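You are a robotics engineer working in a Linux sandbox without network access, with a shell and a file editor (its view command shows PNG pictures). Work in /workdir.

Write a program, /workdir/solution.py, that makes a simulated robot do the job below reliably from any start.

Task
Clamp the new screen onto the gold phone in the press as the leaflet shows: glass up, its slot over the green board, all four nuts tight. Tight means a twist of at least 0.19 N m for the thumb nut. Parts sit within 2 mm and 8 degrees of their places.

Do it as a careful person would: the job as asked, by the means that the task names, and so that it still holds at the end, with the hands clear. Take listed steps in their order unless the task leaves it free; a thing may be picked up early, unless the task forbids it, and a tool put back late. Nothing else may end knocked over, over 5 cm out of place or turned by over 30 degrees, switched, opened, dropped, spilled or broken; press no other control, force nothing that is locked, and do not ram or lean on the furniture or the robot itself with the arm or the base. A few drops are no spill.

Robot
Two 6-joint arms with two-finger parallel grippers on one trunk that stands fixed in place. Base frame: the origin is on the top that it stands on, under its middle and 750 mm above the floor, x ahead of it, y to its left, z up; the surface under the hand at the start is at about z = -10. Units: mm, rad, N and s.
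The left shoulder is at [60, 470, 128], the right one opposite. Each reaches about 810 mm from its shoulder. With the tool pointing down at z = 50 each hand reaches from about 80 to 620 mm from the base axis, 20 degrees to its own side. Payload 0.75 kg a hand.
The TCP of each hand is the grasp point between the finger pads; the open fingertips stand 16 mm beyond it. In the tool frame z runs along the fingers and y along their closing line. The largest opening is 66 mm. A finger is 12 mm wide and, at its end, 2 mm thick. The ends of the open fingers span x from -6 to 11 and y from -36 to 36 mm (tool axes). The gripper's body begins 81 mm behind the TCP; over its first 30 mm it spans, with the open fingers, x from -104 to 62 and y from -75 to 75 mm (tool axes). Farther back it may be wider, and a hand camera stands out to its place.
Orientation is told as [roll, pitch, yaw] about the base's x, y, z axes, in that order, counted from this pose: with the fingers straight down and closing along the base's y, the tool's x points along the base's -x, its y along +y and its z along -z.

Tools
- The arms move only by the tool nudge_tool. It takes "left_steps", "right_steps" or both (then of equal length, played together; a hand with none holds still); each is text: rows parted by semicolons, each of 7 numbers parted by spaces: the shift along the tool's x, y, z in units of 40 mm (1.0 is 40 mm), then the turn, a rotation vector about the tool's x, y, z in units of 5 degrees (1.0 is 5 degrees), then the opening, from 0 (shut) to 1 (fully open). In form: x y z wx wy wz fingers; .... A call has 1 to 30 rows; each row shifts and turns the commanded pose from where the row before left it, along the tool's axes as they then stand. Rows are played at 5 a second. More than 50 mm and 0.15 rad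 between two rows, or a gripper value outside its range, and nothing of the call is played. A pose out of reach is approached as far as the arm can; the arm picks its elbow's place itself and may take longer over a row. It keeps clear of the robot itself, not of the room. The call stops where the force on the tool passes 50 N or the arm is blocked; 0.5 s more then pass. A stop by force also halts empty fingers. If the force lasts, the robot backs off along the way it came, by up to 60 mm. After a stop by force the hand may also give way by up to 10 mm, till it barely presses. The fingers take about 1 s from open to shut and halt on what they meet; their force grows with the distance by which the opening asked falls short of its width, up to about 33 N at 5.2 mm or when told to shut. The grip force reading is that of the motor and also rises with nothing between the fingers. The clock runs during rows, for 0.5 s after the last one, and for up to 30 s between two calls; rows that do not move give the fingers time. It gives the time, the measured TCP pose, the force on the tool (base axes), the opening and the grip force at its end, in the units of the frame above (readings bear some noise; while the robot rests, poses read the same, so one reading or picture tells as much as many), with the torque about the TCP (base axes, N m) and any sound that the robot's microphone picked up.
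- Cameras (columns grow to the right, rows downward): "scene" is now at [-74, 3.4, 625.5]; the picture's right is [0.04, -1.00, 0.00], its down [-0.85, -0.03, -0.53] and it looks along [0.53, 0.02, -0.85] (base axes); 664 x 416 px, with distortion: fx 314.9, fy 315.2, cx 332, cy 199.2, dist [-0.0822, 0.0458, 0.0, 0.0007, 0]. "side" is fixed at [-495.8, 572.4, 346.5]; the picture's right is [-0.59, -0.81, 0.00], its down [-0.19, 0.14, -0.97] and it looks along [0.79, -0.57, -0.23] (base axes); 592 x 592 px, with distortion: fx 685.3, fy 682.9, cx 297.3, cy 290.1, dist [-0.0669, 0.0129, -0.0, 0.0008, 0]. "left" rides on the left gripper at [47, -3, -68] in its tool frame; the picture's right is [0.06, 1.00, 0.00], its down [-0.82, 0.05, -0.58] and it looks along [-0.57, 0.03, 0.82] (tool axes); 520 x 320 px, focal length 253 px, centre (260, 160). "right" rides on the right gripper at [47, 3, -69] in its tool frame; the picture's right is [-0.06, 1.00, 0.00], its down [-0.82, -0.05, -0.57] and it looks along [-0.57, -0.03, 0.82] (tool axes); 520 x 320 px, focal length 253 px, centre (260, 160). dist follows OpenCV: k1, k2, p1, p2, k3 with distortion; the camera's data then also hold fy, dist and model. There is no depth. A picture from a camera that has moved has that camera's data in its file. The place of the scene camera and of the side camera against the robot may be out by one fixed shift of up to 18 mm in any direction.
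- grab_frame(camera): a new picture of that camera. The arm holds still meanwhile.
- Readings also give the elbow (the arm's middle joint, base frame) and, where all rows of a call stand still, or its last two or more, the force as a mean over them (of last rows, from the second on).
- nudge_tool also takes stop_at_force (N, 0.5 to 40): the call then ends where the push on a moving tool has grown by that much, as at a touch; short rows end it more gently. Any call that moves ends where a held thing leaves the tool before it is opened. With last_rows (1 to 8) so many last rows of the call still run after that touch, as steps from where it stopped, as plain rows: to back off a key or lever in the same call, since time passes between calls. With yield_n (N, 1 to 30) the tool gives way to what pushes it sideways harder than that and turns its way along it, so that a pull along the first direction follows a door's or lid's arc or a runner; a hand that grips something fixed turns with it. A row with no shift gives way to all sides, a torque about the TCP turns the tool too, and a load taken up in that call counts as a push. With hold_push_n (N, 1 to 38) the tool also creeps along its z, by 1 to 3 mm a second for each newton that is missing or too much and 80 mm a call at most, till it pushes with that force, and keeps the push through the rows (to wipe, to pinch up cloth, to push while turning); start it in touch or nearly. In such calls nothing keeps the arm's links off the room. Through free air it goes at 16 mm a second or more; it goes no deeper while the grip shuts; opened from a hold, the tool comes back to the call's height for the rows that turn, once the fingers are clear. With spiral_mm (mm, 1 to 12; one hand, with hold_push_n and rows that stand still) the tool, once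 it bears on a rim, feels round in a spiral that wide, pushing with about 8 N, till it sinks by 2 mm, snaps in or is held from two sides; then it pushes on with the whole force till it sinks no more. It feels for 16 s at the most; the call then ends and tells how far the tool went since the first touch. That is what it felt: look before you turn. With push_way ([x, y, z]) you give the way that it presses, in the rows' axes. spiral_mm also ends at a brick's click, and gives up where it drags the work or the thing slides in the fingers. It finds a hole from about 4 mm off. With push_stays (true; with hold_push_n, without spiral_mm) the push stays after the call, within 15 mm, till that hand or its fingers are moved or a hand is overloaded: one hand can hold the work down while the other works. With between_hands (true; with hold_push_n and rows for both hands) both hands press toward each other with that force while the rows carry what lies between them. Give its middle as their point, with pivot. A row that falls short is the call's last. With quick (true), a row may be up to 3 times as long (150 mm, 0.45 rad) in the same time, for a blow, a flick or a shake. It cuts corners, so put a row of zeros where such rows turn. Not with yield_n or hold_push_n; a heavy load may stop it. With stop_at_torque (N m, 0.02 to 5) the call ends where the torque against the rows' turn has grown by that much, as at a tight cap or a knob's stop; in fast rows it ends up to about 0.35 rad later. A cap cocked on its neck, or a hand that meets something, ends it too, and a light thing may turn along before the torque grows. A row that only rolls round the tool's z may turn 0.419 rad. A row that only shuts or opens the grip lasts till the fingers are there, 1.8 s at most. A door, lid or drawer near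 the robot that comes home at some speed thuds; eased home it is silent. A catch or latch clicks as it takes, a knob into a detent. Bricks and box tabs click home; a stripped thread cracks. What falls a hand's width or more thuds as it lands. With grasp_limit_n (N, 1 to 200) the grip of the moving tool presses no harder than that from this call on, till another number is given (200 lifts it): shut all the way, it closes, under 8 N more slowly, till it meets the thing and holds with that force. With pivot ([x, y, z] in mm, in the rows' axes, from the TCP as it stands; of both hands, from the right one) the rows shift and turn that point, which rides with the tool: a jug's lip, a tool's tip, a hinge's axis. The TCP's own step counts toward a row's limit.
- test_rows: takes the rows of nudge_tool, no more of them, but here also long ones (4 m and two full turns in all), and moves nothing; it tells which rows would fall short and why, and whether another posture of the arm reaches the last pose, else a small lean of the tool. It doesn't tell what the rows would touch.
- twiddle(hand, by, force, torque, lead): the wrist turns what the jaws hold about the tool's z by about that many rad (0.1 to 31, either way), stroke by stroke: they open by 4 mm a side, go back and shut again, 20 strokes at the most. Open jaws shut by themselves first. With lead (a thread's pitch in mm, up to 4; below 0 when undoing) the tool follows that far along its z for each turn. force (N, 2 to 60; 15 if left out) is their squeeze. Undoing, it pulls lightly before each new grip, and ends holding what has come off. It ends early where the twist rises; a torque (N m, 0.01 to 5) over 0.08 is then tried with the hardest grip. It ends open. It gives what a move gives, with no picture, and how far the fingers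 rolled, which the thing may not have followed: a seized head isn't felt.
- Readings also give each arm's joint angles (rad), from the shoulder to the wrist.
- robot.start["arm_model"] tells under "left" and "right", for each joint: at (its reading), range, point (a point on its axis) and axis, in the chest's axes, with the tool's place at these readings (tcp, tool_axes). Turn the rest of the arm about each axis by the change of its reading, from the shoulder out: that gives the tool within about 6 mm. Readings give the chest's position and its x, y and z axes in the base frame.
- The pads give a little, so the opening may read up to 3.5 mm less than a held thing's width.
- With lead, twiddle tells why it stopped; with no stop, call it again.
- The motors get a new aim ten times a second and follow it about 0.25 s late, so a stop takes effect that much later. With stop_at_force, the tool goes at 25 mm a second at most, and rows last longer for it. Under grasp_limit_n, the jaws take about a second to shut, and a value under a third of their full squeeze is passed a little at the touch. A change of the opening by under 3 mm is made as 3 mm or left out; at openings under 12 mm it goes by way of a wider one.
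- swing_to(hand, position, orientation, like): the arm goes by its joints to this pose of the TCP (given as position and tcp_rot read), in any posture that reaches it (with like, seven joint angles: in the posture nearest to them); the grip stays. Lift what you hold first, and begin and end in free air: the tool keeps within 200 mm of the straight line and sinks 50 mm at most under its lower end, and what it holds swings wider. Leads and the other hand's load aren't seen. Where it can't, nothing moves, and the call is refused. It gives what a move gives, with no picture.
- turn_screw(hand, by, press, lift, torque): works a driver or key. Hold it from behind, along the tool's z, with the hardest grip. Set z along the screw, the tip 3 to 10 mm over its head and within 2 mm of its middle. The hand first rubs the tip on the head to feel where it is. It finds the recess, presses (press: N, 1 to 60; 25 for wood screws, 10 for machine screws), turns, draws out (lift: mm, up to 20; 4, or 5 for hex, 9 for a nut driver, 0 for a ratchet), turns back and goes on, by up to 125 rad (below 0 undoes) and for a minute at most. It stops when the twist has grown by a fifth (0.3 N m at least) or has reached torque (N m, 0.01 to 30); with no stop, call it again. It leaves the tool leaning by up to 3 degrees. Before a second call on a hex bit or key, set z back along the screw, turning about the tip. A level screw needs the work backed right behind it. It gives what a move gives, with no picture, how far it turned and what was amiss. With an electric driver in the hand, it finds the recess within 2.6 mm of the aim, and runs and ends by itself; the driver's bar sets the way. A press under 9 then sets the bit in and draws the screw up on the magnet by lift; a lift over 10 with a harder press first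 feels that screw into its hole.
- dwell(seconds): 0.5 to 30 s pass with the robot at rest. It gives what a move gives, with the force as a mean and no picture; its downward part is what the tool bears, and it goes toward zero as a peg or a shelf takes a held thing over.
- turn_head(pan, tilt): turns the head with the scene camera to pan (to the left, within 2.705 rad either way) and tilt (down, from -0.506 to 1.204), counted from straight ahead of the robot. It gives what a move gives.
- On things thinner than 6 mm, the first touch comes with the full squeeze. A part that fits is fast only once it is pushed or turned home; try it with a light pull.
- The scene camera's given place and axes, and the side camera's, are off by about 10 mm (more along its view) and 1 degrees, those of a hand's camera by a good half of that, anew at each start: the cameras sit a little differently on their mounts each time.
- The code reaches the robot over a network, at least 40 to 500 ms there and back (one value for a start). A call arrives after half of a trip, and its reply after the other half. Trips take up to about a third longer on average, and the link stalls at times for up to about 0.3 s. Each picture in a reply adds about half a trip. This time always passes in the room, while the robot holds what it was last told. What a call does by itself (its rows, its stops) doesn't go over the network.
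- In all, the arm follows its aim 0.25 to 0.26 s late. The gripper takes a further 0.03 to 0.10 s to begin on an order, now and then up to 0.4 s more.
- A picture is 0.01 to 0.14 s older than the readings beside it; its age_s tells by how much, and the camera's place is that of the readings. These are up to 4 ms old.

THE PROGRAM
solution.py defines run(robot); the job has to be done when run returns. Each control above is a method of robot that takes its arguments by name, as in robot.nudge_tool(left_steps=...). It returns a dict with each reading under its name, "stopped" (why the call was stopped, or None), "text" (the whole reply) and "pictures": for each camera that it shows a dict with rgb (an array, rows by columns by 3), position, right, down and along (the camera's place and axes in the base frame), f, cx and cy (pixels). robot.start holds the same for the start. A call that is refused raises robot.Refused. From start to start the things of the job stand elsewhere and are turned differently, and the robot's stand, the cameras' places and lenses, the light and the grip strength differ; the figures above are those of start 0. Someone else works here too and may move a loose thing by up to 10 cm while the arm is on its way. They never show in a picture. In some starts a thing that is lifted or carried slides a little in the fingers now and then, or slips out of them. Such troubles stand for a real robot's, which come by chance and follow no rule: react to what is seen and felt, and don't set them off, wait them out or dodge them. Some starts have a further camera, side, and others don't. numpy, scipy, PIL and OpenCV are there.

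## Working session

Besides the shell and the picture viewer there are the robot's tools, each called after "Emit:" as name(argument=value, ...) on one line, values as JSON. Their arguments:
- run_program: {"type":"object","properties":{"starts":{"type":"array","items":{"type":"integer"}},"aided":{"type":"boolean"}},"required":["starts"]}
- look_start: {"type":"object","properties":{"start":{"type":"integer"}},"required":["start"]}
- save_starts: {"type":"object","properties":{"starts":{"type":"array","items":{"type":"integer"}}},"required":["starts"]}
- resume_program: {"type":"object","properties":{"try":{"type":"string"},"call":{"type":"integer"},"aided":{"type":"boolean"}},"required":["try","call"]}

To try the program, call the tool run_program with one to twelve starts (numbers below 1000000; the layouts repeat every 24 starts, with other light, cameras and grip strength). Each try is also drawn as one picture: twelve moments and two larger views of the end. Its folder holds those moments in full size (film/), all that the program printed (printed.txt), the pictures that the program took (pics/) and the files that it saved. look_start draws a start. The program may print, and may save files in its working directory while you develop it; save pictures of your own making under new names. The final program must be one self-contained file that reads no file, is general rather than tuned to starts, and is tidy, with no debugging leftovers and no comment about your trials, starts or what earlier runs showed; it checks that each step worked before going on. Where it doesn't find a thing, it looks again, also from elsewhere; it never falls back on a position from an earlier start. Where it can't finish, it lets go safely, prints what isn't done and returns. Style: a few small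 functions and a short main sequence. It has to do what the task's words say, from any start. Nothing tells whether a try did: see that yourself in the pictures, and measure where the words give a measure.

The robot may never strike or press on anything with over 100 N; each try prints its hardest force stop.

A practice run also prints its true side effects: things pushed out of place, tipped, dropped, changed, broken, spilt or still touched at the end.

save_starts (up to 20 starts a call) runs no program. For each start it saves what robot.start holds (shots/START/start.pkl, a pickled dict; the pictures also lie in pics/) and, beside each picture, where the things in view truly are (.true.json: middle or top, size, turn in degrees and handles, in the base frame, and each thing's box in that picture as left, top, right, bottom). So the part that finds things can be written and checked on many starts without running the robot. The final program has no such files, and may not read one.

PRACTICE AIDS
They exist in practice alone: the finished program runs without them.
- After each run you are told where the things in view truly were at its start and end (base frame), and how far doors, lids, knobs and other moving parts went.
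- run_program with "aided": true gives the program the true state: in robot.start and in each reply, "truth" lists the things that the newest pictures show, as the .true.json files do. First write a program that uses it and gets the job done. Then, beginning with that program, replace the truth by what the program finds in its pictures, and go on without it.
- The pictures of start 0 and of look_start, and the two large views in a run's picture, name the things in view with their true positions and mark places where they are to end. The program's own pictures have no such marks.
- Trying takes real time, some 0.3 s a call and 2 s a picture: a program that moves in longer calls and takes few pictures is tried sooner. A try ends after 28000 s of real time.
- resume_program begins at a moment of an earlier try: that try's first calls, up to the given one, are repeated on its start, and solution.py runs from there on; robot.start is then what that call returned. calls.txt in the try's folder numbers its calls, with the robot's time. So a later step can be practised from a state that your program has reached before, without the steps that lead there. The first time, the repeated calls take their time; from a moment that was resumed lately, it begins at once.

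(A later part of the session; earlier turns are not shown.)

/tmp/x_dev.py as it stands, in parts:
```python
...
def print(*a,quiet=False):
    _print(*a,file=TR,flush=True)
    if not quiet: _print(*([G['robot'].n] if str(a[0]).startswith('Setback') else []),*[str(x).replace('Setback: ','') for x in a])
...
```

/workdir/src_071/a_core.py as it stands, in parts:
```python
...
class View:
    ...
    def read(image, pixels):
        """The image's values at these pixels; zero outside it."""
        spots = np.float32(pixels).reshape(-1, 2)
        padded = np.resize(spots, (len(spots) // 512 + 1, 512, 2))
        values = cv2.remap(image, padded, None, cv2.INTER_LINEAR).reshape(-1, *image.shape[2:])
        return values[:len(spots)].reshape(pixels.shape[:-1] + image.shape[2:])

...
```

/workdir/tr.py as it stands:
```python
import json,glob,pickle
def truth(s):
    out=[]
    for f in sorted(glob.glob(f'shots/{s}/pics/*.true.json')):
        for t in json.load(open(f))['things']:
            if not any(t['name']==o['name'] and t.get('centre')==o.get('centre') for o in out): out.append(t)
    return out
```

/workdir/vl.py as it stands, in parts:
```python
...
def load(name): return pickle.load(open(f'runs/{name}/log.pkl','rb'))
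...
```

```bash
cd /workdir; diff -rq src src_071; cat > t136.py <<'E'
import re,glob,pickle
for r in sorted(glob.glob('runs/071_start*')):
    T=open(r+'/trace.txt').read(); s=pickle.load(open(r+'/log.pkl','rb'))['scale']; o=[]
    for m in re.finditer('CONFIRM bar',T):
        U=T[:m.start()]; U=U[U.rindex('\nstep'):]; g=list(re.finditer(r'grip 1\d\.\d 3\d|grip 1\d\.\d 2\d',U))[-1]; A=U[:g.start()]
        o.append('fit %s hand %s grip %s p%s rest %.1f F%s'%(re.findall(r'refit bar .* z(\S+)',A)[-1],re.findall(r'lower z(\S+)',A)[-1],*re.findall(r'load .*?(\S+) *\] pitch (\S+)',U)[-1],float(re.findall(r'rest z(\S+)',U)[-1])-42.4*s,re.findall(r'rest z.* (\S+) *\]',U)[-1]))
    print(r[-3:],' | '.join(o))
E
python t136.py; cat t26.py | head -40
```

```text
148 fit -0.9 hand 1.5 grip -3.9 p-0.1 rest 3.3 F2. | fit -1.8 hand 1.0 grip -4.1 p0.0 rest 24.1 F1.3
150 fit -1.6 hand 0.9 grip -2.1 p-0.8 rest 0.7 F3.7 | fit -1.5 hand 1.2 grip -3.3 p-0.3 rest 3.5 F3.8
153 fit -1.1 hand 1.8 grip -4.2 p0.2 rest 5.0 F2.4 | fit -0.7 hand 2.3 grip -3.1 p-0.1 rest 6.2 F0.5
154 fit 0.0 hand 2.6 grip -7.3 p0.5 rest 7.1 F4.8 | fit -3.7 hand -3.4 grip -2.5 p0.9 rest 3.4 F5.7
155 fit -1.0 hand 1.5 grip -2.9 p-0.3 rest 3.2 F5.3 | fit -0.9 hand 1.3 grip -1.7 p-0.1 rest 3.1 F1.4
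157 fit -0.2 hand 1.7 grip -2.2 p-0.9 rest -0.8 F4. | fit -0.8 hand 1.5 grip -2.2 p-0.4 rest 3.1 F1.5
159 fit -1.1 hand 1.2 grip -1.3 p-1.0 rest 1.2 F3.8 | fit -0.3 hand 4.2 grip -2.9 p16.4 rest 5.1 F1.8
161 fit 1.3 hand 3.6 grip -4.7 p-0.1 rest 3.4 F3.8 | fit 0.8 hand 3.3 grip -1.8 p-0.1 rest 1.9 F3.4
162 fit 0.5 hand 3.0 grip -4.5 p-0.3 rest 4.7 F6. | fit -0.3 hand 3.5 grip -5.6 p8.5 rest 6.9 F4.1
163 fit -1.0 hand 0.9 grip -3.3 p8.7 rest 3.8 F2.7 | fit -1.2 hand 2.0 grip -2.3 p0.1 rest 2.0 F0.5
165 fit 0.1 hand 2.3 grip -2.2 p-0.1 rest 1.3 F2.6 | fit -1.0 hand 1.3 grip -2.6 p-0.2 rest 3.0 F2.5
166 fit -0.9 hand 1.3 grip -2.6 p0.0 rest 1.3 F2.8 | fit -0.0 hand 2.7 grip -6.1 p17.0 rest 5.8 F3.1
# offline planner check on all layouts from the truth
from t_load import *
from tr import truth
import sys
def bench(st):
    T=truth(st); p=[t for t in T if t['name']=='press base'][0]; s=p['size'][0]/180
    b=Bench.__new__(Bench); b.scale=s; b.table=p['foot_top_z'][0]; b.press=Thing('press',s,level((*p['centre'][:2],b.table),np.radians(p['yaw']))); b.seen=[];b.fitted=[];b.active=b.load=b.holder=b.fall=None;b.cradle=[];b.doubted=[];b.snags=[];b.tight=[];b.setbacks=b.play=b.rounds=0
    class R:
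        start=pickle.load(open(f'shots/{st}/start.pkl','rb'))
        def test_rows(s,**k): R.tests+=1; return dict(text='')
        tests=0
        def turn_head(s,**k): pass
        def grab_frame(s,camera): return s.start
    b.robot=R(); b.arms=[Arm(b.robot,'right'),Arm(b.robot,'left')]; b.corner,b.leaflet=pickle.load(open('rooms.pkl','rb'))[st]
    if st==3: b.corner=level((700,-660,b.table),-.09); b.leaflet=pose((38,-10,0))@b.leaflet
    b.leaflet=Thing('leaflet',s,b.leaflet)
    for t in T:
        k=[k for k in COUNTS if k in t['name'].split()]
        if k and 'centre' in t:
            x=Thing('toppled peg' if k[0]=='peg' and t.get('tilt',0)>45 else k[0],s,level((*t['centre'][:2],t['centre'][2]-5.8*s if t.get('tilt',0)>45 else t['foot_top_z'][0]),np.radians(t['yaw']+90*(k[0]=='bar')))); x.quality=1; b.seen.append(x)
    return b
if __name__=='__main__':
  for st in map(int,sys.argv[1:]) if sys.argv[1:] else range(24):
    b=bench(st); print(st,end=': '); t0=time.time()
    for part in SEATS:
        while b.missing(part):
            seats=free_seats(b,part); things=[t for t in b.loose() if t.part==part]; seat=seats[0]
            if things:
                goals=b.press.frame@seats
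                try:
                    m=next_move(b,things,goals); grip=inv(m.pick)@m.thing.upright()
                    if m.cost>(8 if part in STACK else 4) or m.goals is not goals: print(m.thing.kind,m.arm.name[0],m.style[0],m.style[1][:2,3],'%.0f'%m.cost,'' if m.goals is goals else 'RELAY',end='| ')
                    if m.goals is goals:
                        h=next(ways_to_put(b,m.arm,m.thing,grip,goals))[1]; seat=min(seats,key=lambda s:norm(b.press.frame@s@inv(grip)-h))
                    b.take(m.thing); b.active=m.arm
                except Trouble as e: print('FAIL',part,things[0].frame[:2,3],np.degrees(bearing(things[0].frame[:,0])).round(),end='| '); b.take(things[0])
            b.fitted.append((part,seat))
    print('%.0fs'%(time.time()-t0),b.robot.tests)
```

```bash
cd /workdir; wc -l src/*.py; cat src/g_nuts.py
```

```text
  613 src/a_core.py
   78 src/b_find.py
   98 src/c_calib.py
  392 src/d_world.py
  125 src/e_plan.py
  315 src/f_act.py
  192 src/g_nuts.py
   86 src/h_job.py
 1899 total


# ---------------------------------------------------------------- turning the nuts

ROLL = 2.69
AXIS = np.array([-0.7, 0, 0])
THREAD = 0.2  # a nut's way down for each rad
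SNUG_HEIGHT, TIGHT_HEIGHT = DECK + 47, DECK + 44.5
TIGHT = {1: 0.5, 2: 0.44, 4: 0.37, 14: 0.26}  # the mean of so many rough readings, in N m, that shows a nut to be tight
HOLDS = np.vstack([block((-79, 79), (-50, -24, 24, 50), DECK + 10), block(0, (-50, 50), DECK + 10)])


def sweep(frame):
    """The space that a hand needs to turn a nut with this pose."""
    tiers = [(50, 0, 50), (88, 50, 85), (128, 85, 165), (80, 165, 300)]
    return [solid(frame, (-reach, -reach, low), (reach, reach, high), reach) for reach, low, high in tiers]


def hold_down(bench, arm, seats):
    """Keeps the light press from turning, by a push on its deck well away from the next nuts, if there is room."""
    nuts, lever = bench.press.frame @ seats, 90 * bench.scale
    if (bench.holder is arm and apart(arm.hand, nuts[0]) > lever
            and gaps(apply(arm.hand, hand_cloud(0)), sweep(nuts[0])).min() > -8):
        return True
    let_up(bench)
    bench.use(arm)
    choices = product(apply(bench.press.frame, HOLDS * bench.scale), (0.4, 0.55, 0.7, 0.85, 1),
                      ring(0, 0, 0, 1, 16), np.arange(8) * pi / 4)
    hands = [pose(place, tilt * axis) @ level((0, 0, 0), yaw) for place, tilt, axis, yaw in choices]
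    hands = [hand for hand in hands if apply(hand, GRIPPER)[:, 2].min() > bench.table + 20]
    far = [hand for hand in hands if apart(hand, nuts[0]) > lever]
    solids = bench.solids() + [thing.solid() for thing in bench.placed() if thing.kind in STACK]
    hand = next((hand for group, count, worst in ((far, 2, 7), (far, 1, 10), (hands, 1, np.inf))
                 for cost, hand in ranked(bench, arm, group, 0, sum(map(sweep, nuts[:count]), solids), CARRY)
                 if cost < worst and arm.allowed(above(bench, arm, hand), raised(hand, -10), 15)), None)
    if hand is None:
        return False
    arm.opening = 0
    carry(bench, arm, hand)
    arm.move(raised(hand, 25))
    bench.holder, bench.active = arm, None
    arm.push(raised(hand, -10))
    arm.bear(20, push_stays=True)
    if arm.held_off or arm.support < 7 or norm(arm.tipping) > 0.7 or abs(arm.hand[2, 3] - bench.table - DECK) > 7:
        raise Trouble("the hand does not bear on the press")
    return True


def let_up(bench):
    arm, bench.holder = bench.holder, None
    if arm:
        bench.use(arm)
        arm.bear(2)
        arm.move(raised(arm.hand, 70))


class Spanner:
    """An open hand that is lowered round the nut on a seat, with the wrist's axis along its stud."""

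    def __init__(self, bench, arm, seat):
        self.arm, self.seat, self.height = arm, seat, bench.table + TIGHT_HEIGHT * bench.scale
        self.alone, self.play, self.peak = bench.holder is None, 0, 0
        self.nut = nut = Thing("nut", bench.scale, bench.press.frame @ seat)
        target = level(nut.frame[:3, 3], bearing(arm.outward(nut.frame)))
        blocked = [roll for roll in np.linspace(-ROLL, ROLL, 55)
                   if gaps(apply(target @ level((0, 0, 0), roll), GRIPPER), bench.own_body()).min() < 18]
        self.first = min([ROLL] + [roll for roll in blocked if roll > 0.5])
        self.last = max([-ROLL] + [roll for roll in blocked if roll < -0.5])
        arm.opening = opening_for(nut)
        carry(bench, arm, target)
        arm.move(raised(target, 22))
        view = arm.look()
        bench.follow_press(view)
        nut.frame = bench.press.frame @ seat
        self.see_nut(view)
        aim(arm, AXIS, nut.frame[:3, 3], 1.5)
        self.settle(AXIS)

    def see_nut(self, view):
        self.nut.forget()
        if not self.nut.refit(view, 6):
            raise Trouble("a nut is not where it was")

    def settle(self, point):
        """Brings this point of the hand's frame back to the nut, if the hand has sunk, strayed or tilted."""
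        arm = self.arm
        target = level((*self.nut.frame[:2, 3], self.height), bearing(arm.hand[:, 0])) @ pose(-point)
        if apart(arm.hand, target) > 3.5 or abs(arm.hand[2, 3] - self.height) > 2.5 or norm(arm.hand[:2, 2]) > 0.03:
            arm.move(target)
            arm.ease()

    def regrip(self, point, force):
        """Takes the nut at this point of the hand's frame, the wrist wound back; gives the wrist's friction."""
        arm = self.arm
        arm.grip(opening_for(self.nut) + 2)
        if self.alone:
            self.settle(point)
        arm.turn(arm.roll - self.first)
        backward = arm.torque
        arm.turn(0.1)
        friction = (arm.torque - backward) / 2
        self.see_nut(arm.look())
        self.settle(point)
        aim(arm, point, self.nut.frame[:3, 3], 0.8)
        arm.grip(0, grasp_limit_n=force)
        return friction

    def angle_to(self, height):
        return (self.seat[2, 3] / self.nut.scale - height) / THREAD

    def follow(self, angle):
        """Lowers the seat along with a nut that has been turned by this angle."""
        if self.arm.stopped or not holds(self.arm, self.nut):
            raise Trouble("the fingers lost a nut")
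        self.seat[2, 3] -= angle * THREAD * self.nut.scale

    def run_down(self):
        """Spins the nut down to its washer with a light grip."""
        while self.angle_to(SNUG_HEIGHT) > 0.1:
            friction, left = self.regrip(AXIS, 8), self.angle_to(SNUG_HEIGHT)
            angle = min(self.first - self.last - 0.1, left)
            self.arm.turn(angle)
            self.follow(angle if self.arm.torque - friction < 0.15 else left)

    def stroke(self, angle):
        """Turns the nut by this angle with one hard grip, in short steps; yields the twist after each.

        Where the other hand has no room to hold the press, this one pushes it down by the nut.
        """
        arm, friction, step = self.arm, self.regrip(PADS, 200), 0.2
        if self.alone:
            arm.push(raised(arm.hand, -7))
        held, start = apply(arm.hand, PADS), arm.roll
        while arm.roll > max(start - angle, self.last + 0.3) and norm(apply(arm.hand, PADS) - held) < 3:
            arm.swivel(PADS, step)
            self.follow(step)
            torque = arm.torque - friction
            self.peak = max(self.peak, torque)
            self.play += step * (self.peak < 0.22 and start - arm.roll > 0.3)
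            step = np.clip(0.5 - 1.5 * torque, 0.14, 0.43)
            yield torque

    def tighten(self, height):
        """Turns the nut till it is tight or down at this height; tells whether it is tight.

        Pads that grip poorly roll off a tight nut early in each stroke, before the twist gets high.
        """
        twists, peaks = [0] * max(TIGHT), []
        if self.angle_to(TIGHT_HEIGHT) < -25:
            raise Trouble("a nut does not get tight")
        while self.angle_to(height) > 0.5 or peaks:
            count = len(twists)
            for torque in self.stroke(max(self.angle_to(height), 1.5)):
                twists.append(torque)
                if any(np.mean(twists[-number:]) > enough for number, enough in TIGHT.items()):
                    return True
            rolled_off = self.arm.roll > max(self.first - 1.25, self.last + 0.3)
            peaks = peaks + [max(twists[count:])] if rolled_off and len(peaks) < 6 else []
            if len(peaks) > 2 and np.mean(peaks[-3:]) > 0.29:
                return True
        return False


def turn_next_nut(bench):
    """Turns one of the highest nuts with one hand while the other holds the press.

    The nuts go down in turn, each a little ahead of the rest, since a slanting plate squeezes the
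    screen out. One nut's pull can slacken another, so all are tried again till none has any play.
    """
    def arms(seat):
        return sorted(bench.arms, key=lambda arm: norm(arm.outward(bench.press.frame @ seat)))

    seats = [seat for part, seat in bench.fitted if part == "nut" and all(seat is not done for done in bench.tight)]
    *_, second, top = sorted([seat[2, 3] / bench.scale for seat in seats] * (1 + (len(seats) == 1)))
    seat, *later = sorted(seats, key=lambda seat: (seat[2, 3] / bench.scale < top - 0.25,
                                                   arms(seat)[0] is not bench.active,
                                                   apart(bench.press.frame @ seat, bench.active.hand)))
    pairs = [(arm, other) for arm, other in (arms(seat), arms(seat)[::-1])
             if bench.setbacks < 5 and (arm is arms(seat)[0] or norm(arm.outward(bench.press.frame @ seat)) < 585)]
    arm = next((arm for arm, other in pairs
                if hold_down(bench, other, [seat] + [each for each in later if arms(each)[0] is arm])), arms(seat)[0])
    spanner = Spanner(bench, arm, seat)
    if top > SNUG_HEIGHT + 0.3:
        spanner.run_down()
    elif spanner.tighten(second - 0.5):
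        bench.tight.append(seat)
    bench.play += spanner.play
    if len(bench.tight) == COUNTS["nut"] and bench.play > 0.5 * 2 ** bench.rounds:
        bench.tight, bench.play, bench.rounds = [seat], 0, bench.rounds + 1
    arm.grip(opening_for(spanner.nut))
    arm.move(above(bench, arm, level(arm.hand[:3, 3], bearing((bench.press.frame - arm.hand)[:, 3]))))
    bench.follow_press(arm.look())
```

```bash
cd /workdir; cat src/h_job.py; cat x_dev.py
```

```text
# ---------------------------------------------------------------- the job

def free_seats(bench, part):
    """The poses on the press that are open to a part; the screen's slot goes over the phone's board."""
    if part == "screen":
        return np.array([raised(dict(bench.fitted)["phone"], 8 * bench.scale)])
    return np.array([variant for seat in bench.vacant(part) for variant in variants(part, seat)])


def install(bench):
    """Takes the next part to the press, by way of a free place on the table if no single grasp will do."""
    for _ in range(12):
        if not bench.missing("peg") and bench.missing("bar") == COUNTS["bar"]:
            bench.take_stock("peg")  # the pegs sit loosely, and any touch may have thrown one out
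        part = bench.next_part()
        seats = free_seats(bench, part)
        goals = bench.press.frame @ seats
        move = next_move(bench, bench.find(part), goals)
        if not pick(bench, move):
            continue
        if move.goals is goals:
            return fit_in(bench, seats)
        if not set_down(bench, move.goals):
            break
    raise Trouble("the %s cannot be brought to the press" % part)


def let_go(bench):
    """Lays down what a hand holds, and takes both hands clear of the work."""
    if bench.load:
        bench.load.arm.grip(0)
        bench.load.arm.note(bench.robot.dwell(seconds=1.5))  # empty fingers need time to shut
        bench.fall = at_height(bench.load.frame, bench.table)[:3, 3] if bench.load.arm.width < 3 else None
    if bench.load and bench.fall is None:
        kind = "toppled peg" if bench.load.part == "peg" and bench.load.grip[2, 2] < 0.8 else bench.load.part
        any(set_down(bench, variants(spot.part, spot.upright())) for spot in free_spots(bench, kind))
    bench.load = None
    if bench.active:
        bench.active.grip(bench.active.width + 12)
        bench.active.move(above(bench, bench.active, bench.active.hand))
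    let_up(bench)


def advance(bench):
    """Does the next step; after a mishap it looks over the press anew and tries again."""
    for bench.setbacks in range(12):
        try:
            if bench.setbacks:
                let_go(bench)
                bench.take_stock("peg" if bench.missing("bar") == COUNTS["bar"] else "nut")
            return install(bench) if bench.next_part() else turn_next_nut(bench)
        except (Trouble, bench.robot.Refused) as trouble:
            print("Setback: %s." % trouble)
    raise Trouble("a step failed again and again")


def clamp(bench):
    for _ in range(90):
        advance(bench)
        if len(bench.tight) == COUNTS["nut"]:
            let_go(bench)
            return bench.take_stock("peg")
    raise Trouble("the work keeps coming undone")


def report(bench):
    left = ["a %s is not in its place" % part for part in filter(bench.missing, SEATS)]
    left += ["the nuts are not all tight"] * (len(bench.tight) < COUNTS["nut"])
    print("Not done: %s." % "; ".join(left) if left else "The screen is clamped and all four nuts are tight.")


def run(robot):
    try:
        bench = Bench(robot)
    except (Trouble, robot.Refused) as trouble:
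        return print("Nothing is done, since %s." % trouble)
    try:
        clamp(bench)
    except (Trouble, robot.Refused) as trouble:
        print("Stopping, since %s." % trouble)
    with suppress(Trouble, robot.Refused):
        let_go(bench)
        bench.use(None)
    report(bench)


import pickle, time, os, sys, traceback
np.set_printoptions(suppress=True,precision=1,linewidth=170)
CFG=dict(limit=7000,stop=99,resume=None,verbose=1,surveyonly=0)
#CFG
TR=open('trace.txt','w'); _print=print; CALLS=[]
def print(*a,quiet=False):
    _print(*a,file=TR,flush=True)
    if not quiet: _print(*([G['robot'].n] if str(a[0]).startswith('Setback') else []),*[str(x).replace('Setback: ','') for x in a])
LOG=[]; T0=time.time(); G={}
def true_pegs():
    T=G['truth']; P=[t for t in T if 'press base' in t['name']]
    if not P or 'bench' not in G: return None
    F=level((*P[0]['centre'][:2],P[0]['foot_top_z'][0]),np.radians(P[0]['yaw'])); k=G['bench'].scale
    L=[(*apply(inv(F),t['centre']),t['tilt']) for t in T if 'peg' in t['name']]
    return [p for p in L if p[3]<12 and p[2]<23*k+7 and min(norm(np.array(p[:2])-np.array(h)*k) for h in HOLES)<4.5],L,P[0]
def watch(n):
    o=true_pegs()
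    if o is None: return
    if len(o[0])<G.get('npeg',0):
        f=sys._getframe(2); names=[]
        while f and len(names)<6: names.append(f.f_code.co_name); f=f.f_back
        out=[p for p in o[1] if p not in o[0]]
        print('EJECT',n,G.get('npeg'),'->',len(o[0]),G.get('phase',''),'<'.join(names[2:]),[tuple(int(x) for x in p) for p in out if p[3]>12 or norm(p[:2])<90][:3],quiet=len(o[1])==6 and not any(p[3]>12 for p in out))
    G['npeg']=len(o[0])
class Proxy:
    def __init__(s,r,start=None): s.r=r; s.n=0; s.start=start or r.start; s.Refused=r.Refused
    def __getattr__(s,k):
        def f(**a):
            if time.time()-T0>CFG['limit']: print('TIME LIMIT'); raise Halt
            s.n+=1; o=getattr(s.r,k)(**a); G.update(clock=o['clock'],reply=o) if o.get('clock') else 0; CALLS.append((s.n,k,a,{x:y for x,y in o.items() if x not in('pictures','truth')}))
            if o.get('stopped'): print('   !! stopped',s.n,o['stopped'][10:90])
            for l in o['text'].split('\n'):
                if l.startswith('heard') or 'out of reach' in l and k!='test_rows': print('   !! note',s.n,l[-75:],quiet='heard' not in l and 'body' not in l)
            if o.get('truth'): G['truth']=o['truth']; watch(s.n)
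            return o
        return f
def err(a,b): return np.r_[(a-b)[:3,3],twist(a@inv(b))[3:]*57.3]
def wrap(owner,name,after=None,before=None):
    old=owner[name] if isinstance(owner,dict) else getattr(owner,name)
    def new(*a,**k):
        if before: before(*a,**k)
        o=old(*a,**k)
        if after: after(o,*a,**k)
        return o
    owner.__setitem__(name,new) if isinstance(owner,dict) else setattr(owner,name,new)
def V(*a):
    print('     ',G['robot'].n,*a,quiet=True)
def _look(v,arm,*a):
    G['views']=G.get('views',0)+1
    v.rec=dict(n=G['robot'].n,arm=arm.name,pic=dict(G['pic'],rgb=cv2.imencode('.jpg',np.uint8(G['pic']['rgb']),[1,97])[1]),hand=arm.hand,mount=arm.mount,width=arm.width,by=sys._getframe(2+(sys._getframe(2).f_code.co_name=='view_of')).f_code.co_name,fits=[]); LOG.append(v.rec)
wrap(Arm,'snap',lambda o,arm:G.update(pic=o)); wrap(Arm,'look',_look)
def _push(o,arm,*t,**k):
    G.setdefault('moves',[]).append(dict(n=G['robot'].n,arm=arm.name,j0=G['j0'],l0=G['l0'],goal=arm.posture(t[-1]),j=arm.joints,lead=o,err=err(arm.hand,t[-1]),by=sys._getframe(2).f_code.co_name))
    V(sys._getframe(2).f_code.co_name,'z%.1f'%(t[-1][2,3]-G['bench'].table) if 'bench' in G else '',err(arm.hand,t[-1]),'F',np.array(G['reply'][arm.name+'_wrist_force']))
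wrap(Arm,'push',_push,lambda arm,*t,**k:G.update(j0=arm.joints,l0=arm.lead))
wrap(Arm,'trim',lambda o,arm,p,s:V('trim',s,'moved',(apply(arm.hand,p)-G['m0'])[:2]),lambda arm,p,s:G.update(m0=apply(arm.hand,p)))
wrap(Arm,'grip',lambda o,arm,*a,**k:V('grip',arm.width,G['reply'][arm.name+'_grasp_force']))
def _refit(o,t,view,*a):
    by=sys._getframe(2).f_code.co_name
    if sys._getframe(3).f_code.co_name not in('merit','update') and t.kind!='leaflet':
        if t.kind!='press': G['last']=t
        V('refit',t.kind,'%.2f'%o,err(t.frame,G['f0']),'z%.1f'%(t.frame[2,3]-G['bench'].table)); view.rec['fits'].append((t.kind,t.frame,o))
wrap(Thing,'refit',_refit,lambda t,*a:G.update(f0=t.frame))
def _lfit(o,l,view,*a): G.setdefault('lf',[]).append(o[1])
def _llook(o,l):
    G['lf']=G.get('lf') or [9]
    V('load',' '.join('%.2f'%x for x in G['lf']),l.grip[:3,3],'pitch %.1f'%np.degrees(np.arctan2(l.grip[0,2],l.grip[2,2]))); o.rec['fits'].append((l.thing.part,l.frame,max(G['lf'])))
    if l.__dict__.setdefault('g0',l.grip) is not l.grip and norm((l.g0-l.grip)[:3,3])>2 or max(G['lf'])<=.6: print('   slid?',G['robot'].n,l.part,(l.grip-l.g0)[:3,3],'%.2f'%max(G['lf']),quiet=True)
    l.g0=l.grip; G['lf']=[]
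wrap(Load,'fit',_lfit); wrap(Load,'look',_llook)
wrap(globals(),'next_move',lambda m,b,t,g:print('  ',G['robot'].n,m.thing.kind,m.thing.frame[:2,3].round(),'q%.2f'%m.thing.quality,m.arm.name,m.style[0],m.style[1][:3,3],'cost %.1f'%m.cost,'' if m.goals is g else 'RELAY %s'%m.goals[0][:2,3],quiet=m.goals is g))
def _tr(s,*a):
    f=sys._getframe(1).f_code.co_name
    if f not in('solve','sight_press'): print('   TROUBLE',G['robot'].n,f,quiet=True)
Trouble.__init__=_tr
def dump(b):
    return dict(n=b.robot.n,start={k:v for k,v in b.robot.start.items() if k!='pictures'},arms=[{k:v for k,v in vars(a).items() if k not in('robot','reply')} for a in b.arms],active=b.active and b.arms.index(b.active),holder=b.holder and b.arms.index(b.holder),
        press=b.press.frame,seen=[(t.kind,t.frame,t.quality) for t in b.seen],rest={k:v for k,v in vars(b).items() if k not in('robot','arms','active','press','seen','load','holder','leaflet','doubted','cradle','fitted','tight')}|dict(fitted=[(k,s.copy()) for k,s in b.fitted]),leaflet=b.leaflet.frame,cradle=[c.frame for c in b.cradle])
def restore(S,robot):
    b=Bench.__new__(Bench); b.tight=[]; b.setbacks=b.play=b.rounds=0; b.doubted=[]; b.snags=[]; b.load=b.holder=b.fall=None; vars(b).update(S['rest']); b.fitted=list(b.fitted); b.robot=robot; b.arms=[]
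    for d in S['arms']:
        a=Arm.__new__(Arm); vars(a).update(d); a.robot=robot; b.arms.append(a)
    b.active=None if S['active'] is None else b.arms[S['active']]; b.press=Thing('press',b.scale,S['press']); b.press.shape=b.assembly; b.cradle=[Thing('cradle',b.scale,F) for F in S.get('cradle',[])]; b.seen=[]; b.leaflet=Thing('leaflet',b.scale,S['leaflet'])
    if S.get('holder') is not None: b.holder=b.arms[S['holder']]
    for k,F,q in S['seen']:
        t=Thing(k,b.scale,F); t.quality=q; t.surveyed=True; b.seen.append(t)
    return b
STATES=[]
class Halt(Exception): pass
def _inst(b):
    G['bench']=b; part=next(filter(b.missing,SEATS),'nuts')
    STATES.append(dump(b))
    if len(b.fitted)>=CFG['stop']: raise Halt
    print('step',len(b.fitted),part,'call',b.robot.n,'t %.0f'%(time.time()-T0),quiet=True)
wrap(globals(),'install',None,_inst); wrap(globals(),'turn_next_nut',None,_inst)
def _conf(o,b,part,seat):
    e=inv(b.press.frame@level(seat[:3,3]))@G['last'].frame; G.setdefault('conf',[]).extend(['%s%.1f'%(part[:2],norm(e[:2,3]))]*int(norm(e[:2,3])>1.2)); V('CONFIRM',part,e[:3,3])
wrap(globals(),'confirm',_conf); wrap(Bench,'miss',lambda o,b,v,part,*a:sys._getframe(2).f_code.co_name in('centre','release_centred') and V(sys._getframe(2).f_code.co_name,'MISS',part,o))
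wrap(Arm,'turn',lambda o,arm,*a,**k:V('turn','%.2f'%a[0],'roll %.2f'%arm.joints[5],'T',arm.torque,'w',arm.width,'z%.1f'%(arm.hand[2,3]-G['bench'].table),arm.hand[:2,3]))
wrap(Arm,'swivel',lambda o,arm,p,a:V('swivel','%.2f'%a,'roll %.2f'%arm.joints[5],'T',arm.torque,'w',arm.width,'z%.1f'%(arm.hand[2,3]-G['bench'].table),apply(arm.hand,p)[:2]))
wrap(Spanner,'tighten',lambda o,s,*a:(V('TIGHT',o,s.seat[:2,3],'%.1f'%-s.angle_to(SNUG_HEIGHT),'yaw %.1f'%np.degrees(bearing(G['bench'].press.frame[:,0]))),o and G.setdefault('conf',[]).append('T%.0f:%.0f'%(-s.angle_to(SNUG_HEIGHT),100*s.arm.torque-10))))
wrap(globals(),'hold_down',lambda o,b,arm,n:V('HOLD',arm.name,arm.hand[:3,3],arm.hand[:3,2],arm.support,'t %.0f'%(time.time()-T0),G.get('clock')))
wrap(Bench,'survey',lambda o,b:print('survey',b.robot.n,'s %.3f'%b.scale,b.press.frame[:3,3],b.corner[:2,3].round(),'%.1f'%np.degrees(bearing(b.corner[:,0])),' '.join('%s%.2f'%(t.kind[:3],t.quality) for t in b.loose() if t.quality<.8),len(b.loose()),quiet=True),lambda b:G.update(bench=b))
wrap(Bench,'take_stock',lambda o,b,p:len(b.fitted)!=G['nf'] and print('  STOCK',b.robot.n,G['nf'],'->',len(b.fitted)),lambda b,p:G.update(nf=len(b.fitted)))
_run=run
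def run(robot):
    G['robot']=robot=Proxy(robot)
    try:
        if CFG['resume']:
            S=[s for s in pickle.load(open(CFG['resume'][0],'rb'))['states'] if s['n']==CFG['resume'][1]][0]
            robot.n=S['n']; robot.start=S['start']; G['bench']=b=restore(S,robot)
            exec(CFG.get('fix',''))
            globals()['Bench']=lambda r:b
        _run(robot)
    except Halt: pass
    except Exception: print(traceback.format_exc()[-330:]); print(traceback.format_exc(),quiet=True)
    print('end: fitted',len(G['bench'].fitted) if 'bench' in G else None,'call',robot.n,'t %.0f cpu %.0f'%(time.time()-T0,time.process_time()),' '.join(G.get('conf',[])))
    pickle.dump(dict(log=LOG,calls=CALLS,states=STATES,moves=G.get('moves'),scale=G['bench'].scale if 'bench' in G else 1),open('log.pkl','wb'))
```

```bash
cd /workdir; cat src/f_act.py
```

```text
# ---------------------------------------------------------------- handling parts

CARRY = 110
DRIFT = 0.6  # a hand that is pushed down strays away from its shoulder
HOVER = 7
PARALLAX = 0.9  # a slab between the fingers shows only its far end, and seems this much farther off
SQUEEZE = {"screen": 12, "pad": 10, "phone": 20}


def above(bench, arm, frame):
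    """The nearest pose over this one at which the hand and its load clear the low things."""
    cloud = GRIPPER if bench.load is None else np.vstack([GRIPPER, bench.load.points()])
    lowest = min(frame[2, 3], apply(frame, cloud)[:, 2].min())
    return arm.within_reach(raised(frame, max(0, bench.table + CARRY - lowest)))


def carry(bench, arm, target):
    """Takes the hand to a place above a pose, over the low things and round the tall ones."""
    bench.use(arm)
    cloud = np.vstack([hand_cloud(arm.width)] + ([bench.load.points()] if bench.load else []))
    ends = [above(bench, arm, frame) for frame in (arm.hand, target)]
    round_about = [arm.within_reach(level((260, end[1, 3], end[2, 3]), bearing(end[:, 0]))) for end in ends]

    def room(way):
        path, solids = [arm.posture(way[0])], bench.fixtures()
        with suppress(Trouble):
            for frame in way[1:]:
                path += arm.route(path[-1], frame, 35)
            return min(gaps(apply(arm.forward(joints + arm.offsets)[0], cloud), solids).min() for joints in path)
        return -np.inf

    arm.move(*max([ends, [ends[0], *round_about, ends[1]]], key=lambda way: min(room(way), 12) - len(way)))


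def aim(arm, point, place, tolerance):
    """Brings a point of the hand's frame over a place.

    The arm never comes to rest twice at quite the same spot, so each further miss counts for less.
    """
    count = 1
    for _ in range(5):
        miss = (place - apply(arm.hand, point))[:2]
        if norm(miss) < tolerance * count:
            break
        if norm(miss) > 4:
            arm.move(pose((*miss, 0)) @ arm.hand)
        else:
            arm.trim(point, miss / count)
            count += 1


class Load:
    """A part in a hand."""

    def __init__(self, bench, arm, thing, grip):
        self.bench, self.arm, self.thing, self.part, self.grip = bench, arm, thing, thing.part, grip
        self.slide = spread(2, 0.3, {"pad": 0.1, "washer": 0.3}.get(self.part, 1), 0.005, 0.02, 0.005)
        self.doubt = self.slide / (4 if self.part == "peg" else (1, 1, 1, 1, 9, 1) if self.part in STACK else 1)

    @property
    def frame(self):
        return self.arm.hand @ self.grip

    def points(self):
        return apply(self.grip, body(self.part) * self.thing.scale)

    def fit(self, view, doubt, slop, swivel=0.0):
        """Fits the part's outline near its last place; the rubber pad is narrower in the grip."""
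        hand, kind = self.arm.hand, self.part
        guess = hand @ pose(turn=(0, swivel, 0)) @ self.grip
        return max((view.fit(scaled(kind, self.thing.scale * np.array([1, width, 1])), guess, doubt, slop, hand)
                    for width in ((0.97, 0.985, 0.955, 1) if kind == "pad" else (1,))), key=lambda fit: fit[1])

    def follow(self, view):
        """Follows the part where it has slid or swivelled in the fingers."""
        fits = [self.fit(view, self.doubt, 2 * self.doubt[0, 0] ** 0.5)]
        if fits[0][1] < 0.85:
            fits += [self.fit(view, self.slide, 4), self.fit(view, 9 * self.slide, 12)]
        if fits[0][1] < 0.5 and self.part == "peg":
            fits += [self.fit(view, spread(2, 0.3, 2, 0.005, 0.15, 0.005), 3, swivel)
                     for swivel in (0.3, -0.3, 0.6, -0.6, 0.9, -0.9)]
        frame, share, doubt = max(fits, key=lambda fit: fit[1] + 0.15 * (fit is fits[0]))
        if share > (0.85 if self.part == "peg" and frame is not fits[0][0] else 0.6):
            self.grip, self.doubt = inv(self.arm.hand) @ frame, doubt + self.slide / 25

    def look(self):
        """Checks on the part, unless a stud hides it; gives the view past it."""
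        view = self.arm.look()
        if not holds(self.arm, self.thing, self.grip):
            raise Trouble("the %s is not in the hand" % self.part)
        if self.bench.room(self.arm.sight_line(self.arm.hand)) > 4:
            self.follow(view)
        return view.without([apply(self.arm.hand, self.points())])


def holds(arm, thing, grip=pose()):
    return abs(arm.width + 1.5 - width_of(thing, grip)) < 4


def seize(bench, arm, thing, target):
    """Lowers the hand to the pose that target gives and shuts it on a thing; tells whether that was there."""
    arm.grip(opening_for(thing, inv(target()) @ thing.upright()))
    top = thing.top()
    arm.move(above(bench, arm, target()), at_height(target(), max(bench.table + OVER_PEGS, top + 31)))
    arm.move(at_height(target(), top + 6))
    if not thing.refind(arm.look()) or (thing.kind == "peg" and abs(thing.top() - top) > 11):
        return False
    aim(arm, PADS, apply(target(), PADS), 0.7 if thing.part in STACK else 1.5)
    flat = thing.kind == "screen" and thing.points()[:, 2].min() < bench.table + 6.5
    lower(arm, at_height(arm.hand, target()[2, 3] + (-0.5 if flat else 1.5)))
    if arm.hand[2, 3] > target()[2, 3] + (3.5 if thing.kind == "screen" else 2.5) or not thing.refit(arm.look(), 3):
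        bench.doubted.append(thing)
        bench.snags += [post(raised(arm.hand, -5), PADS[0], side * arm.width / 2, 2, 8) for side in (1, -1)]
        raise Trouble("the fingers do not get round the %s" % thing.part)
    aim(arm, PADS, apply(target(), PADS), 1.5)
    grip = inv(target()) @ thing.upright()
    grip[[0, 2], 3] = (inv(arm.hand) @ thing.upright())[[0, 2], 3]
    arm.grip(0, grasp_limit_n=SQUEEZE.get(thing.part, 200))
    if arm.width > width_of(thing, grip) + 1:  # fingertips that bear on the table can stall
        arm.ease()
        arm.grip(0)
    bench.load = Load(bench, arm, thing, grip)
    return True


def pick(bench, move):
    """Takes a thing up, if it still lies as the move has it; tells whether it did."""
    arm, thing, axis = move.arm, move.thing, move.thing.upright()[:3, 2]

    def target():
        return min(grasps(bench, thing, *move.style), key=lambda hand: norm((hand - move.pick)[:3, :3]))

    arm.opening = FULL_OPENING
    behind = above(bench, arm, move.pick @ pose((-35 * (thing.part in SLABS), 0, 0)))
    carry(bench, arm, behind if bench.room(apply(behind, hand_cloud(FULL_OPENING))) > 12 else move.pick)
    bench.update(arm.look())
    shift, turn = norm(twist(inv(move.pick) @ target()).reshape(2, 3), axis=1)
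    if thing not in bench.seen:
        bench.doubt(thing)
    if thing not in bench.loose() or shift > 10 or turn > 0.3 or axis @ thing.upright()[:3, 2] < 0:
        return False
    if not seize(bench, arm, thing, target) or arm.width < 3:
        bench.doubt(thing)
        bench.load = None
        arm.grip(opening_for(thing))
        arm.move(raised(arm.hand, 40))
        return False
    bench.take(thing)
    arm.move(raised(arm.hand, 25))
    bench.load.look()
    return True


def lower(arm, goal):
    """Lowers the hand to a pose with a gentle push; tells whether it got down that far."""
    for beyond in (2.5, 4.5, 6.5):
        if arm.hand[2, 3] > goal[2, 3]:
            arm.push(raised(goal, -beyond))
        if arm.support > 8 or arm.stopped:
            break
    return arm.hand[2, 3] <= goal[2, 3]


def rest(arm):
    """Leaves a part that has been set down under a light push; let go from a hard one, it jolts the press."""
    arm.push(raised(arm.hand, -1.5))


def centre(bench, seat):
    """Sets the slab in the hand down anew till it lies in the middle of the room that the pegs leave it."""
    arm, part = bench.load.arm, bench.load.part
    for tolerance in (0.9, 1, 1.1, 1.2, 1.3, 1.5):
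        arm.grip(0, grasp_limit_n=3)
        view, hand = arm.look(), arm.hand
        bench.see_press(view.without([apply(hand, bench.load.points())]))
        miss = bench.miss(view, part, seat) + PARALLAX * hand[:3, 0]
        if not tolerance < norm(miss[:2]) < 5:
            break
        arm.grip(0, grasp_limit_n=SQUEEZE.get(part, 200))
        arm.move(raised(hand, 5))
        aim(arm, PADS, apply(hand, PADS) + 0.7 * miss, 0.4)
        lower(arm, at_height(arm.hand, hand[2, 3] + 1.5))
        rest(arm)


def release(bench):
    """Lets a part settle in a slack grip before the fingers open."""
    load, bench.load = bench.load, None
    load.arm.grip(0, grasp_limit_n=3)
    load.arm.grip(opening_for(load.thing, load.grip))
    load.arm.move(raised(load.arm.hand, max(bench.table + OVER_STUDS + 4 - load.arm.hand[2, 3], 35)))
    load.arm.grip(FULL_OPENING)


def release_centred(bench, seat):
    """Lets go of a slab in the middle of its seat, and takes it again if it shifts as the fingers leave it."""
    arm, thing, grip = bench.load.arm, bench.load.thing, bench.load.grip
    for tolerance in (1.5, 1.6, 1.8, np.inf):
        centre(bench, seat)
        release(bench)
        view = bench.view_of(arm, apply(bench.press.frame, seat[:3, 3]), 125)
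        bench.see_press(view)
        miss = bench.miss(view, thing.part, seat)
        if not tolerance < norm(miss[:2]) < 5:
            break
        thing.frame = pose(-miss) @ bench.press.frame @ seat
        thing.doubt = spread(0.3, 1.5, 0.3, 0.003, 0.003, 0.02)
        if not seize(bench, arm, thing, lambda: thing.frame @ inv(grip)):
            break


def let_go_on(bench, seat):
    """Leaves the part in the hand on the seat to which it has been lowered.

    The fingertips reach below the thin screen, and jolt the pegs out if they open while they bear
    on the phone. So the screen is let go between the pegs, a little above its seat.
    """
    load, arm, place = bench.load, bench.load.arm, apply(bench.press.frame, seat[:3, 3])
    if load.part == "screen":
        aim(arm, load.grip[:3, 3], place, 0.9)
        for _ in range(3):
            arm.grip(0)
            if apply(arm.hand, hand_cloud(arm.width))[:, 2].min() > place[2] + HOVER / 2:
                break
            arm.move(raised(arm.hand, 2.5))
        return release(bench)
    if load.part in STACK:
        lower(arm, raised(arm.hand, place[2] + 3 - load.frame[2, 3]))
    rest(arm)
    return release_centred(bench, seat) if load.part in ("pad", "plate") else release(bench)


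def confirm(bench, part, seat):
    """Makes sure that a part lies on its seat, with further looks from above if need be."""
    arm, place = bench.active, apply(bench.press.frame, seat[:3, 3])
    bench.fitted.append((part, seat))
    for swing in (None, 0, 0.9, -0.9):
        view = arm.look() if swing is None else bench.view_of(arm, place, 125, swing)
        bench.see_press(view)
        if bench.seated(view, part, seat):
            return
    bench.fitted.pop()
    raise Trouble("the %s does not lie on its seat" % part)


def approach(bench, target, height):
    """Brings the load to this height over its seat; tells whether the press was seen on the way."""
    load, arm = bench.load, bench.load.arm
    carry(bench, arm, target())
    bench.press.forget()
    seen = bench.see_press(load.look())
    if seen or load.part != "peg":
        arm.move(raised(target(), max(height + 14, bench.table + OVER_STUDS - 5 - target()[2, 3])))
        arm.move(raised(target(), height))
        seen = bench.see_press(load.look()) or seen
    return seen


def fit_in(bench, seats):
    """Puts the part in the hand onto one of these seats, which are given in the press's frame."""
    load, arm, part = bench.load, bench.load.arm, bench.load.part
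    planned = next(ways_to_put(bench, arm, load.thing, load.grip, bench.press.frame @ seats), None)
    if planned is None:
        raise Trouble("the %s lies too far off in the hand" % part)
    seat = min(seats, key=lambda seat: norm(bench.press.frame @ seat @ inv(load.grip) - planned[1]))

    def target():
        return bench.press.frame @ seat @ inv(load.grip)

    depth = (DECK if part == "peg" else DECK + 27 if part in STACK else STUD_TOP) * bench.scale - seat[2, 3]
    if not approach(bench, target, depth + 4):
        bench.find_press()
        if not approach(bench, target, depth + 4) and part == "peg":
            raise Trouble("the press is not where it was")
    wide = (1.007, 1.015, 1) if part == "peg" and not bench.missing("phone") else 1  # clear of the phone's edge
    for search in (0, 0, 1.2, -1.2, 2.2, -2.2):
        short = apply(level((0, 0, 0), bearing(arm.outward(target()))), (-DRIFT, 0, 0))
        place = apply(bench.press.frame, seat[:3, 3] * wide) + short + search * arm.hand[:3, 0]
        aim(arm, load.grip[:3, 3], place, 0.35 if part == "peg" else 0.5)
        last = -0.7 if part in ROUNDS else HOVER + load.grip[2, 3] if part == "screen" else 2
        aimed = arm.hand
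        for height in np.linspace(depth - 1.2, last, int(depth // 15) + 2):
            if not lower(arm, at_height(arm.hand if part == "peg" else aimed, target()[2, 3] + height)):
                break
        if part in ("peg", "nut"):
            load.look()
        off = inv(bench.press.frame @ seat) @ load.frame
        if off[2, 2] < 0.97:
            raise Trouble("the %s has turned in the fingers" % part)
        enough = 2 + abs(search) / 3 if part == "nut" else max(3.5, depth - 9, last + 1)
        if off[2, 3] < enough and norm(off[:2, 3]) < 4:
            let_go_on(bench, seat)
            return confirm(bench, part, seat)
        arm.move(raised(arm.hand, 12))
        arm.move(raised(target(), depth + 4))
        bench.see_press(load.look())
    raise Trouble("the %s does not go in" % part)


def set_down(bench, goals):
    """Puts the part in the hand on the table at one of these poses, if it can."""
    load, arm = bench.load, bench.load.arm
    for _, planned in ways_to_put(bench, arm, load.thing, load.grip, goals):
        goal = planned @ load.grip
        carry(bench, arm, planned)
        arm.move(raised(planned, 30))
        load.follow(arm.look())
        arm.move(raised(goal @ inv(load.grip), 10))
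        lower(arm, at_height(arm.hand, (goal @ inv(load.grip))[2, 3] + 1.5))
        release(bench)
        bench.update(bench.view_of(arm, goal[:3, 3], 140))
        return True
    return False
```

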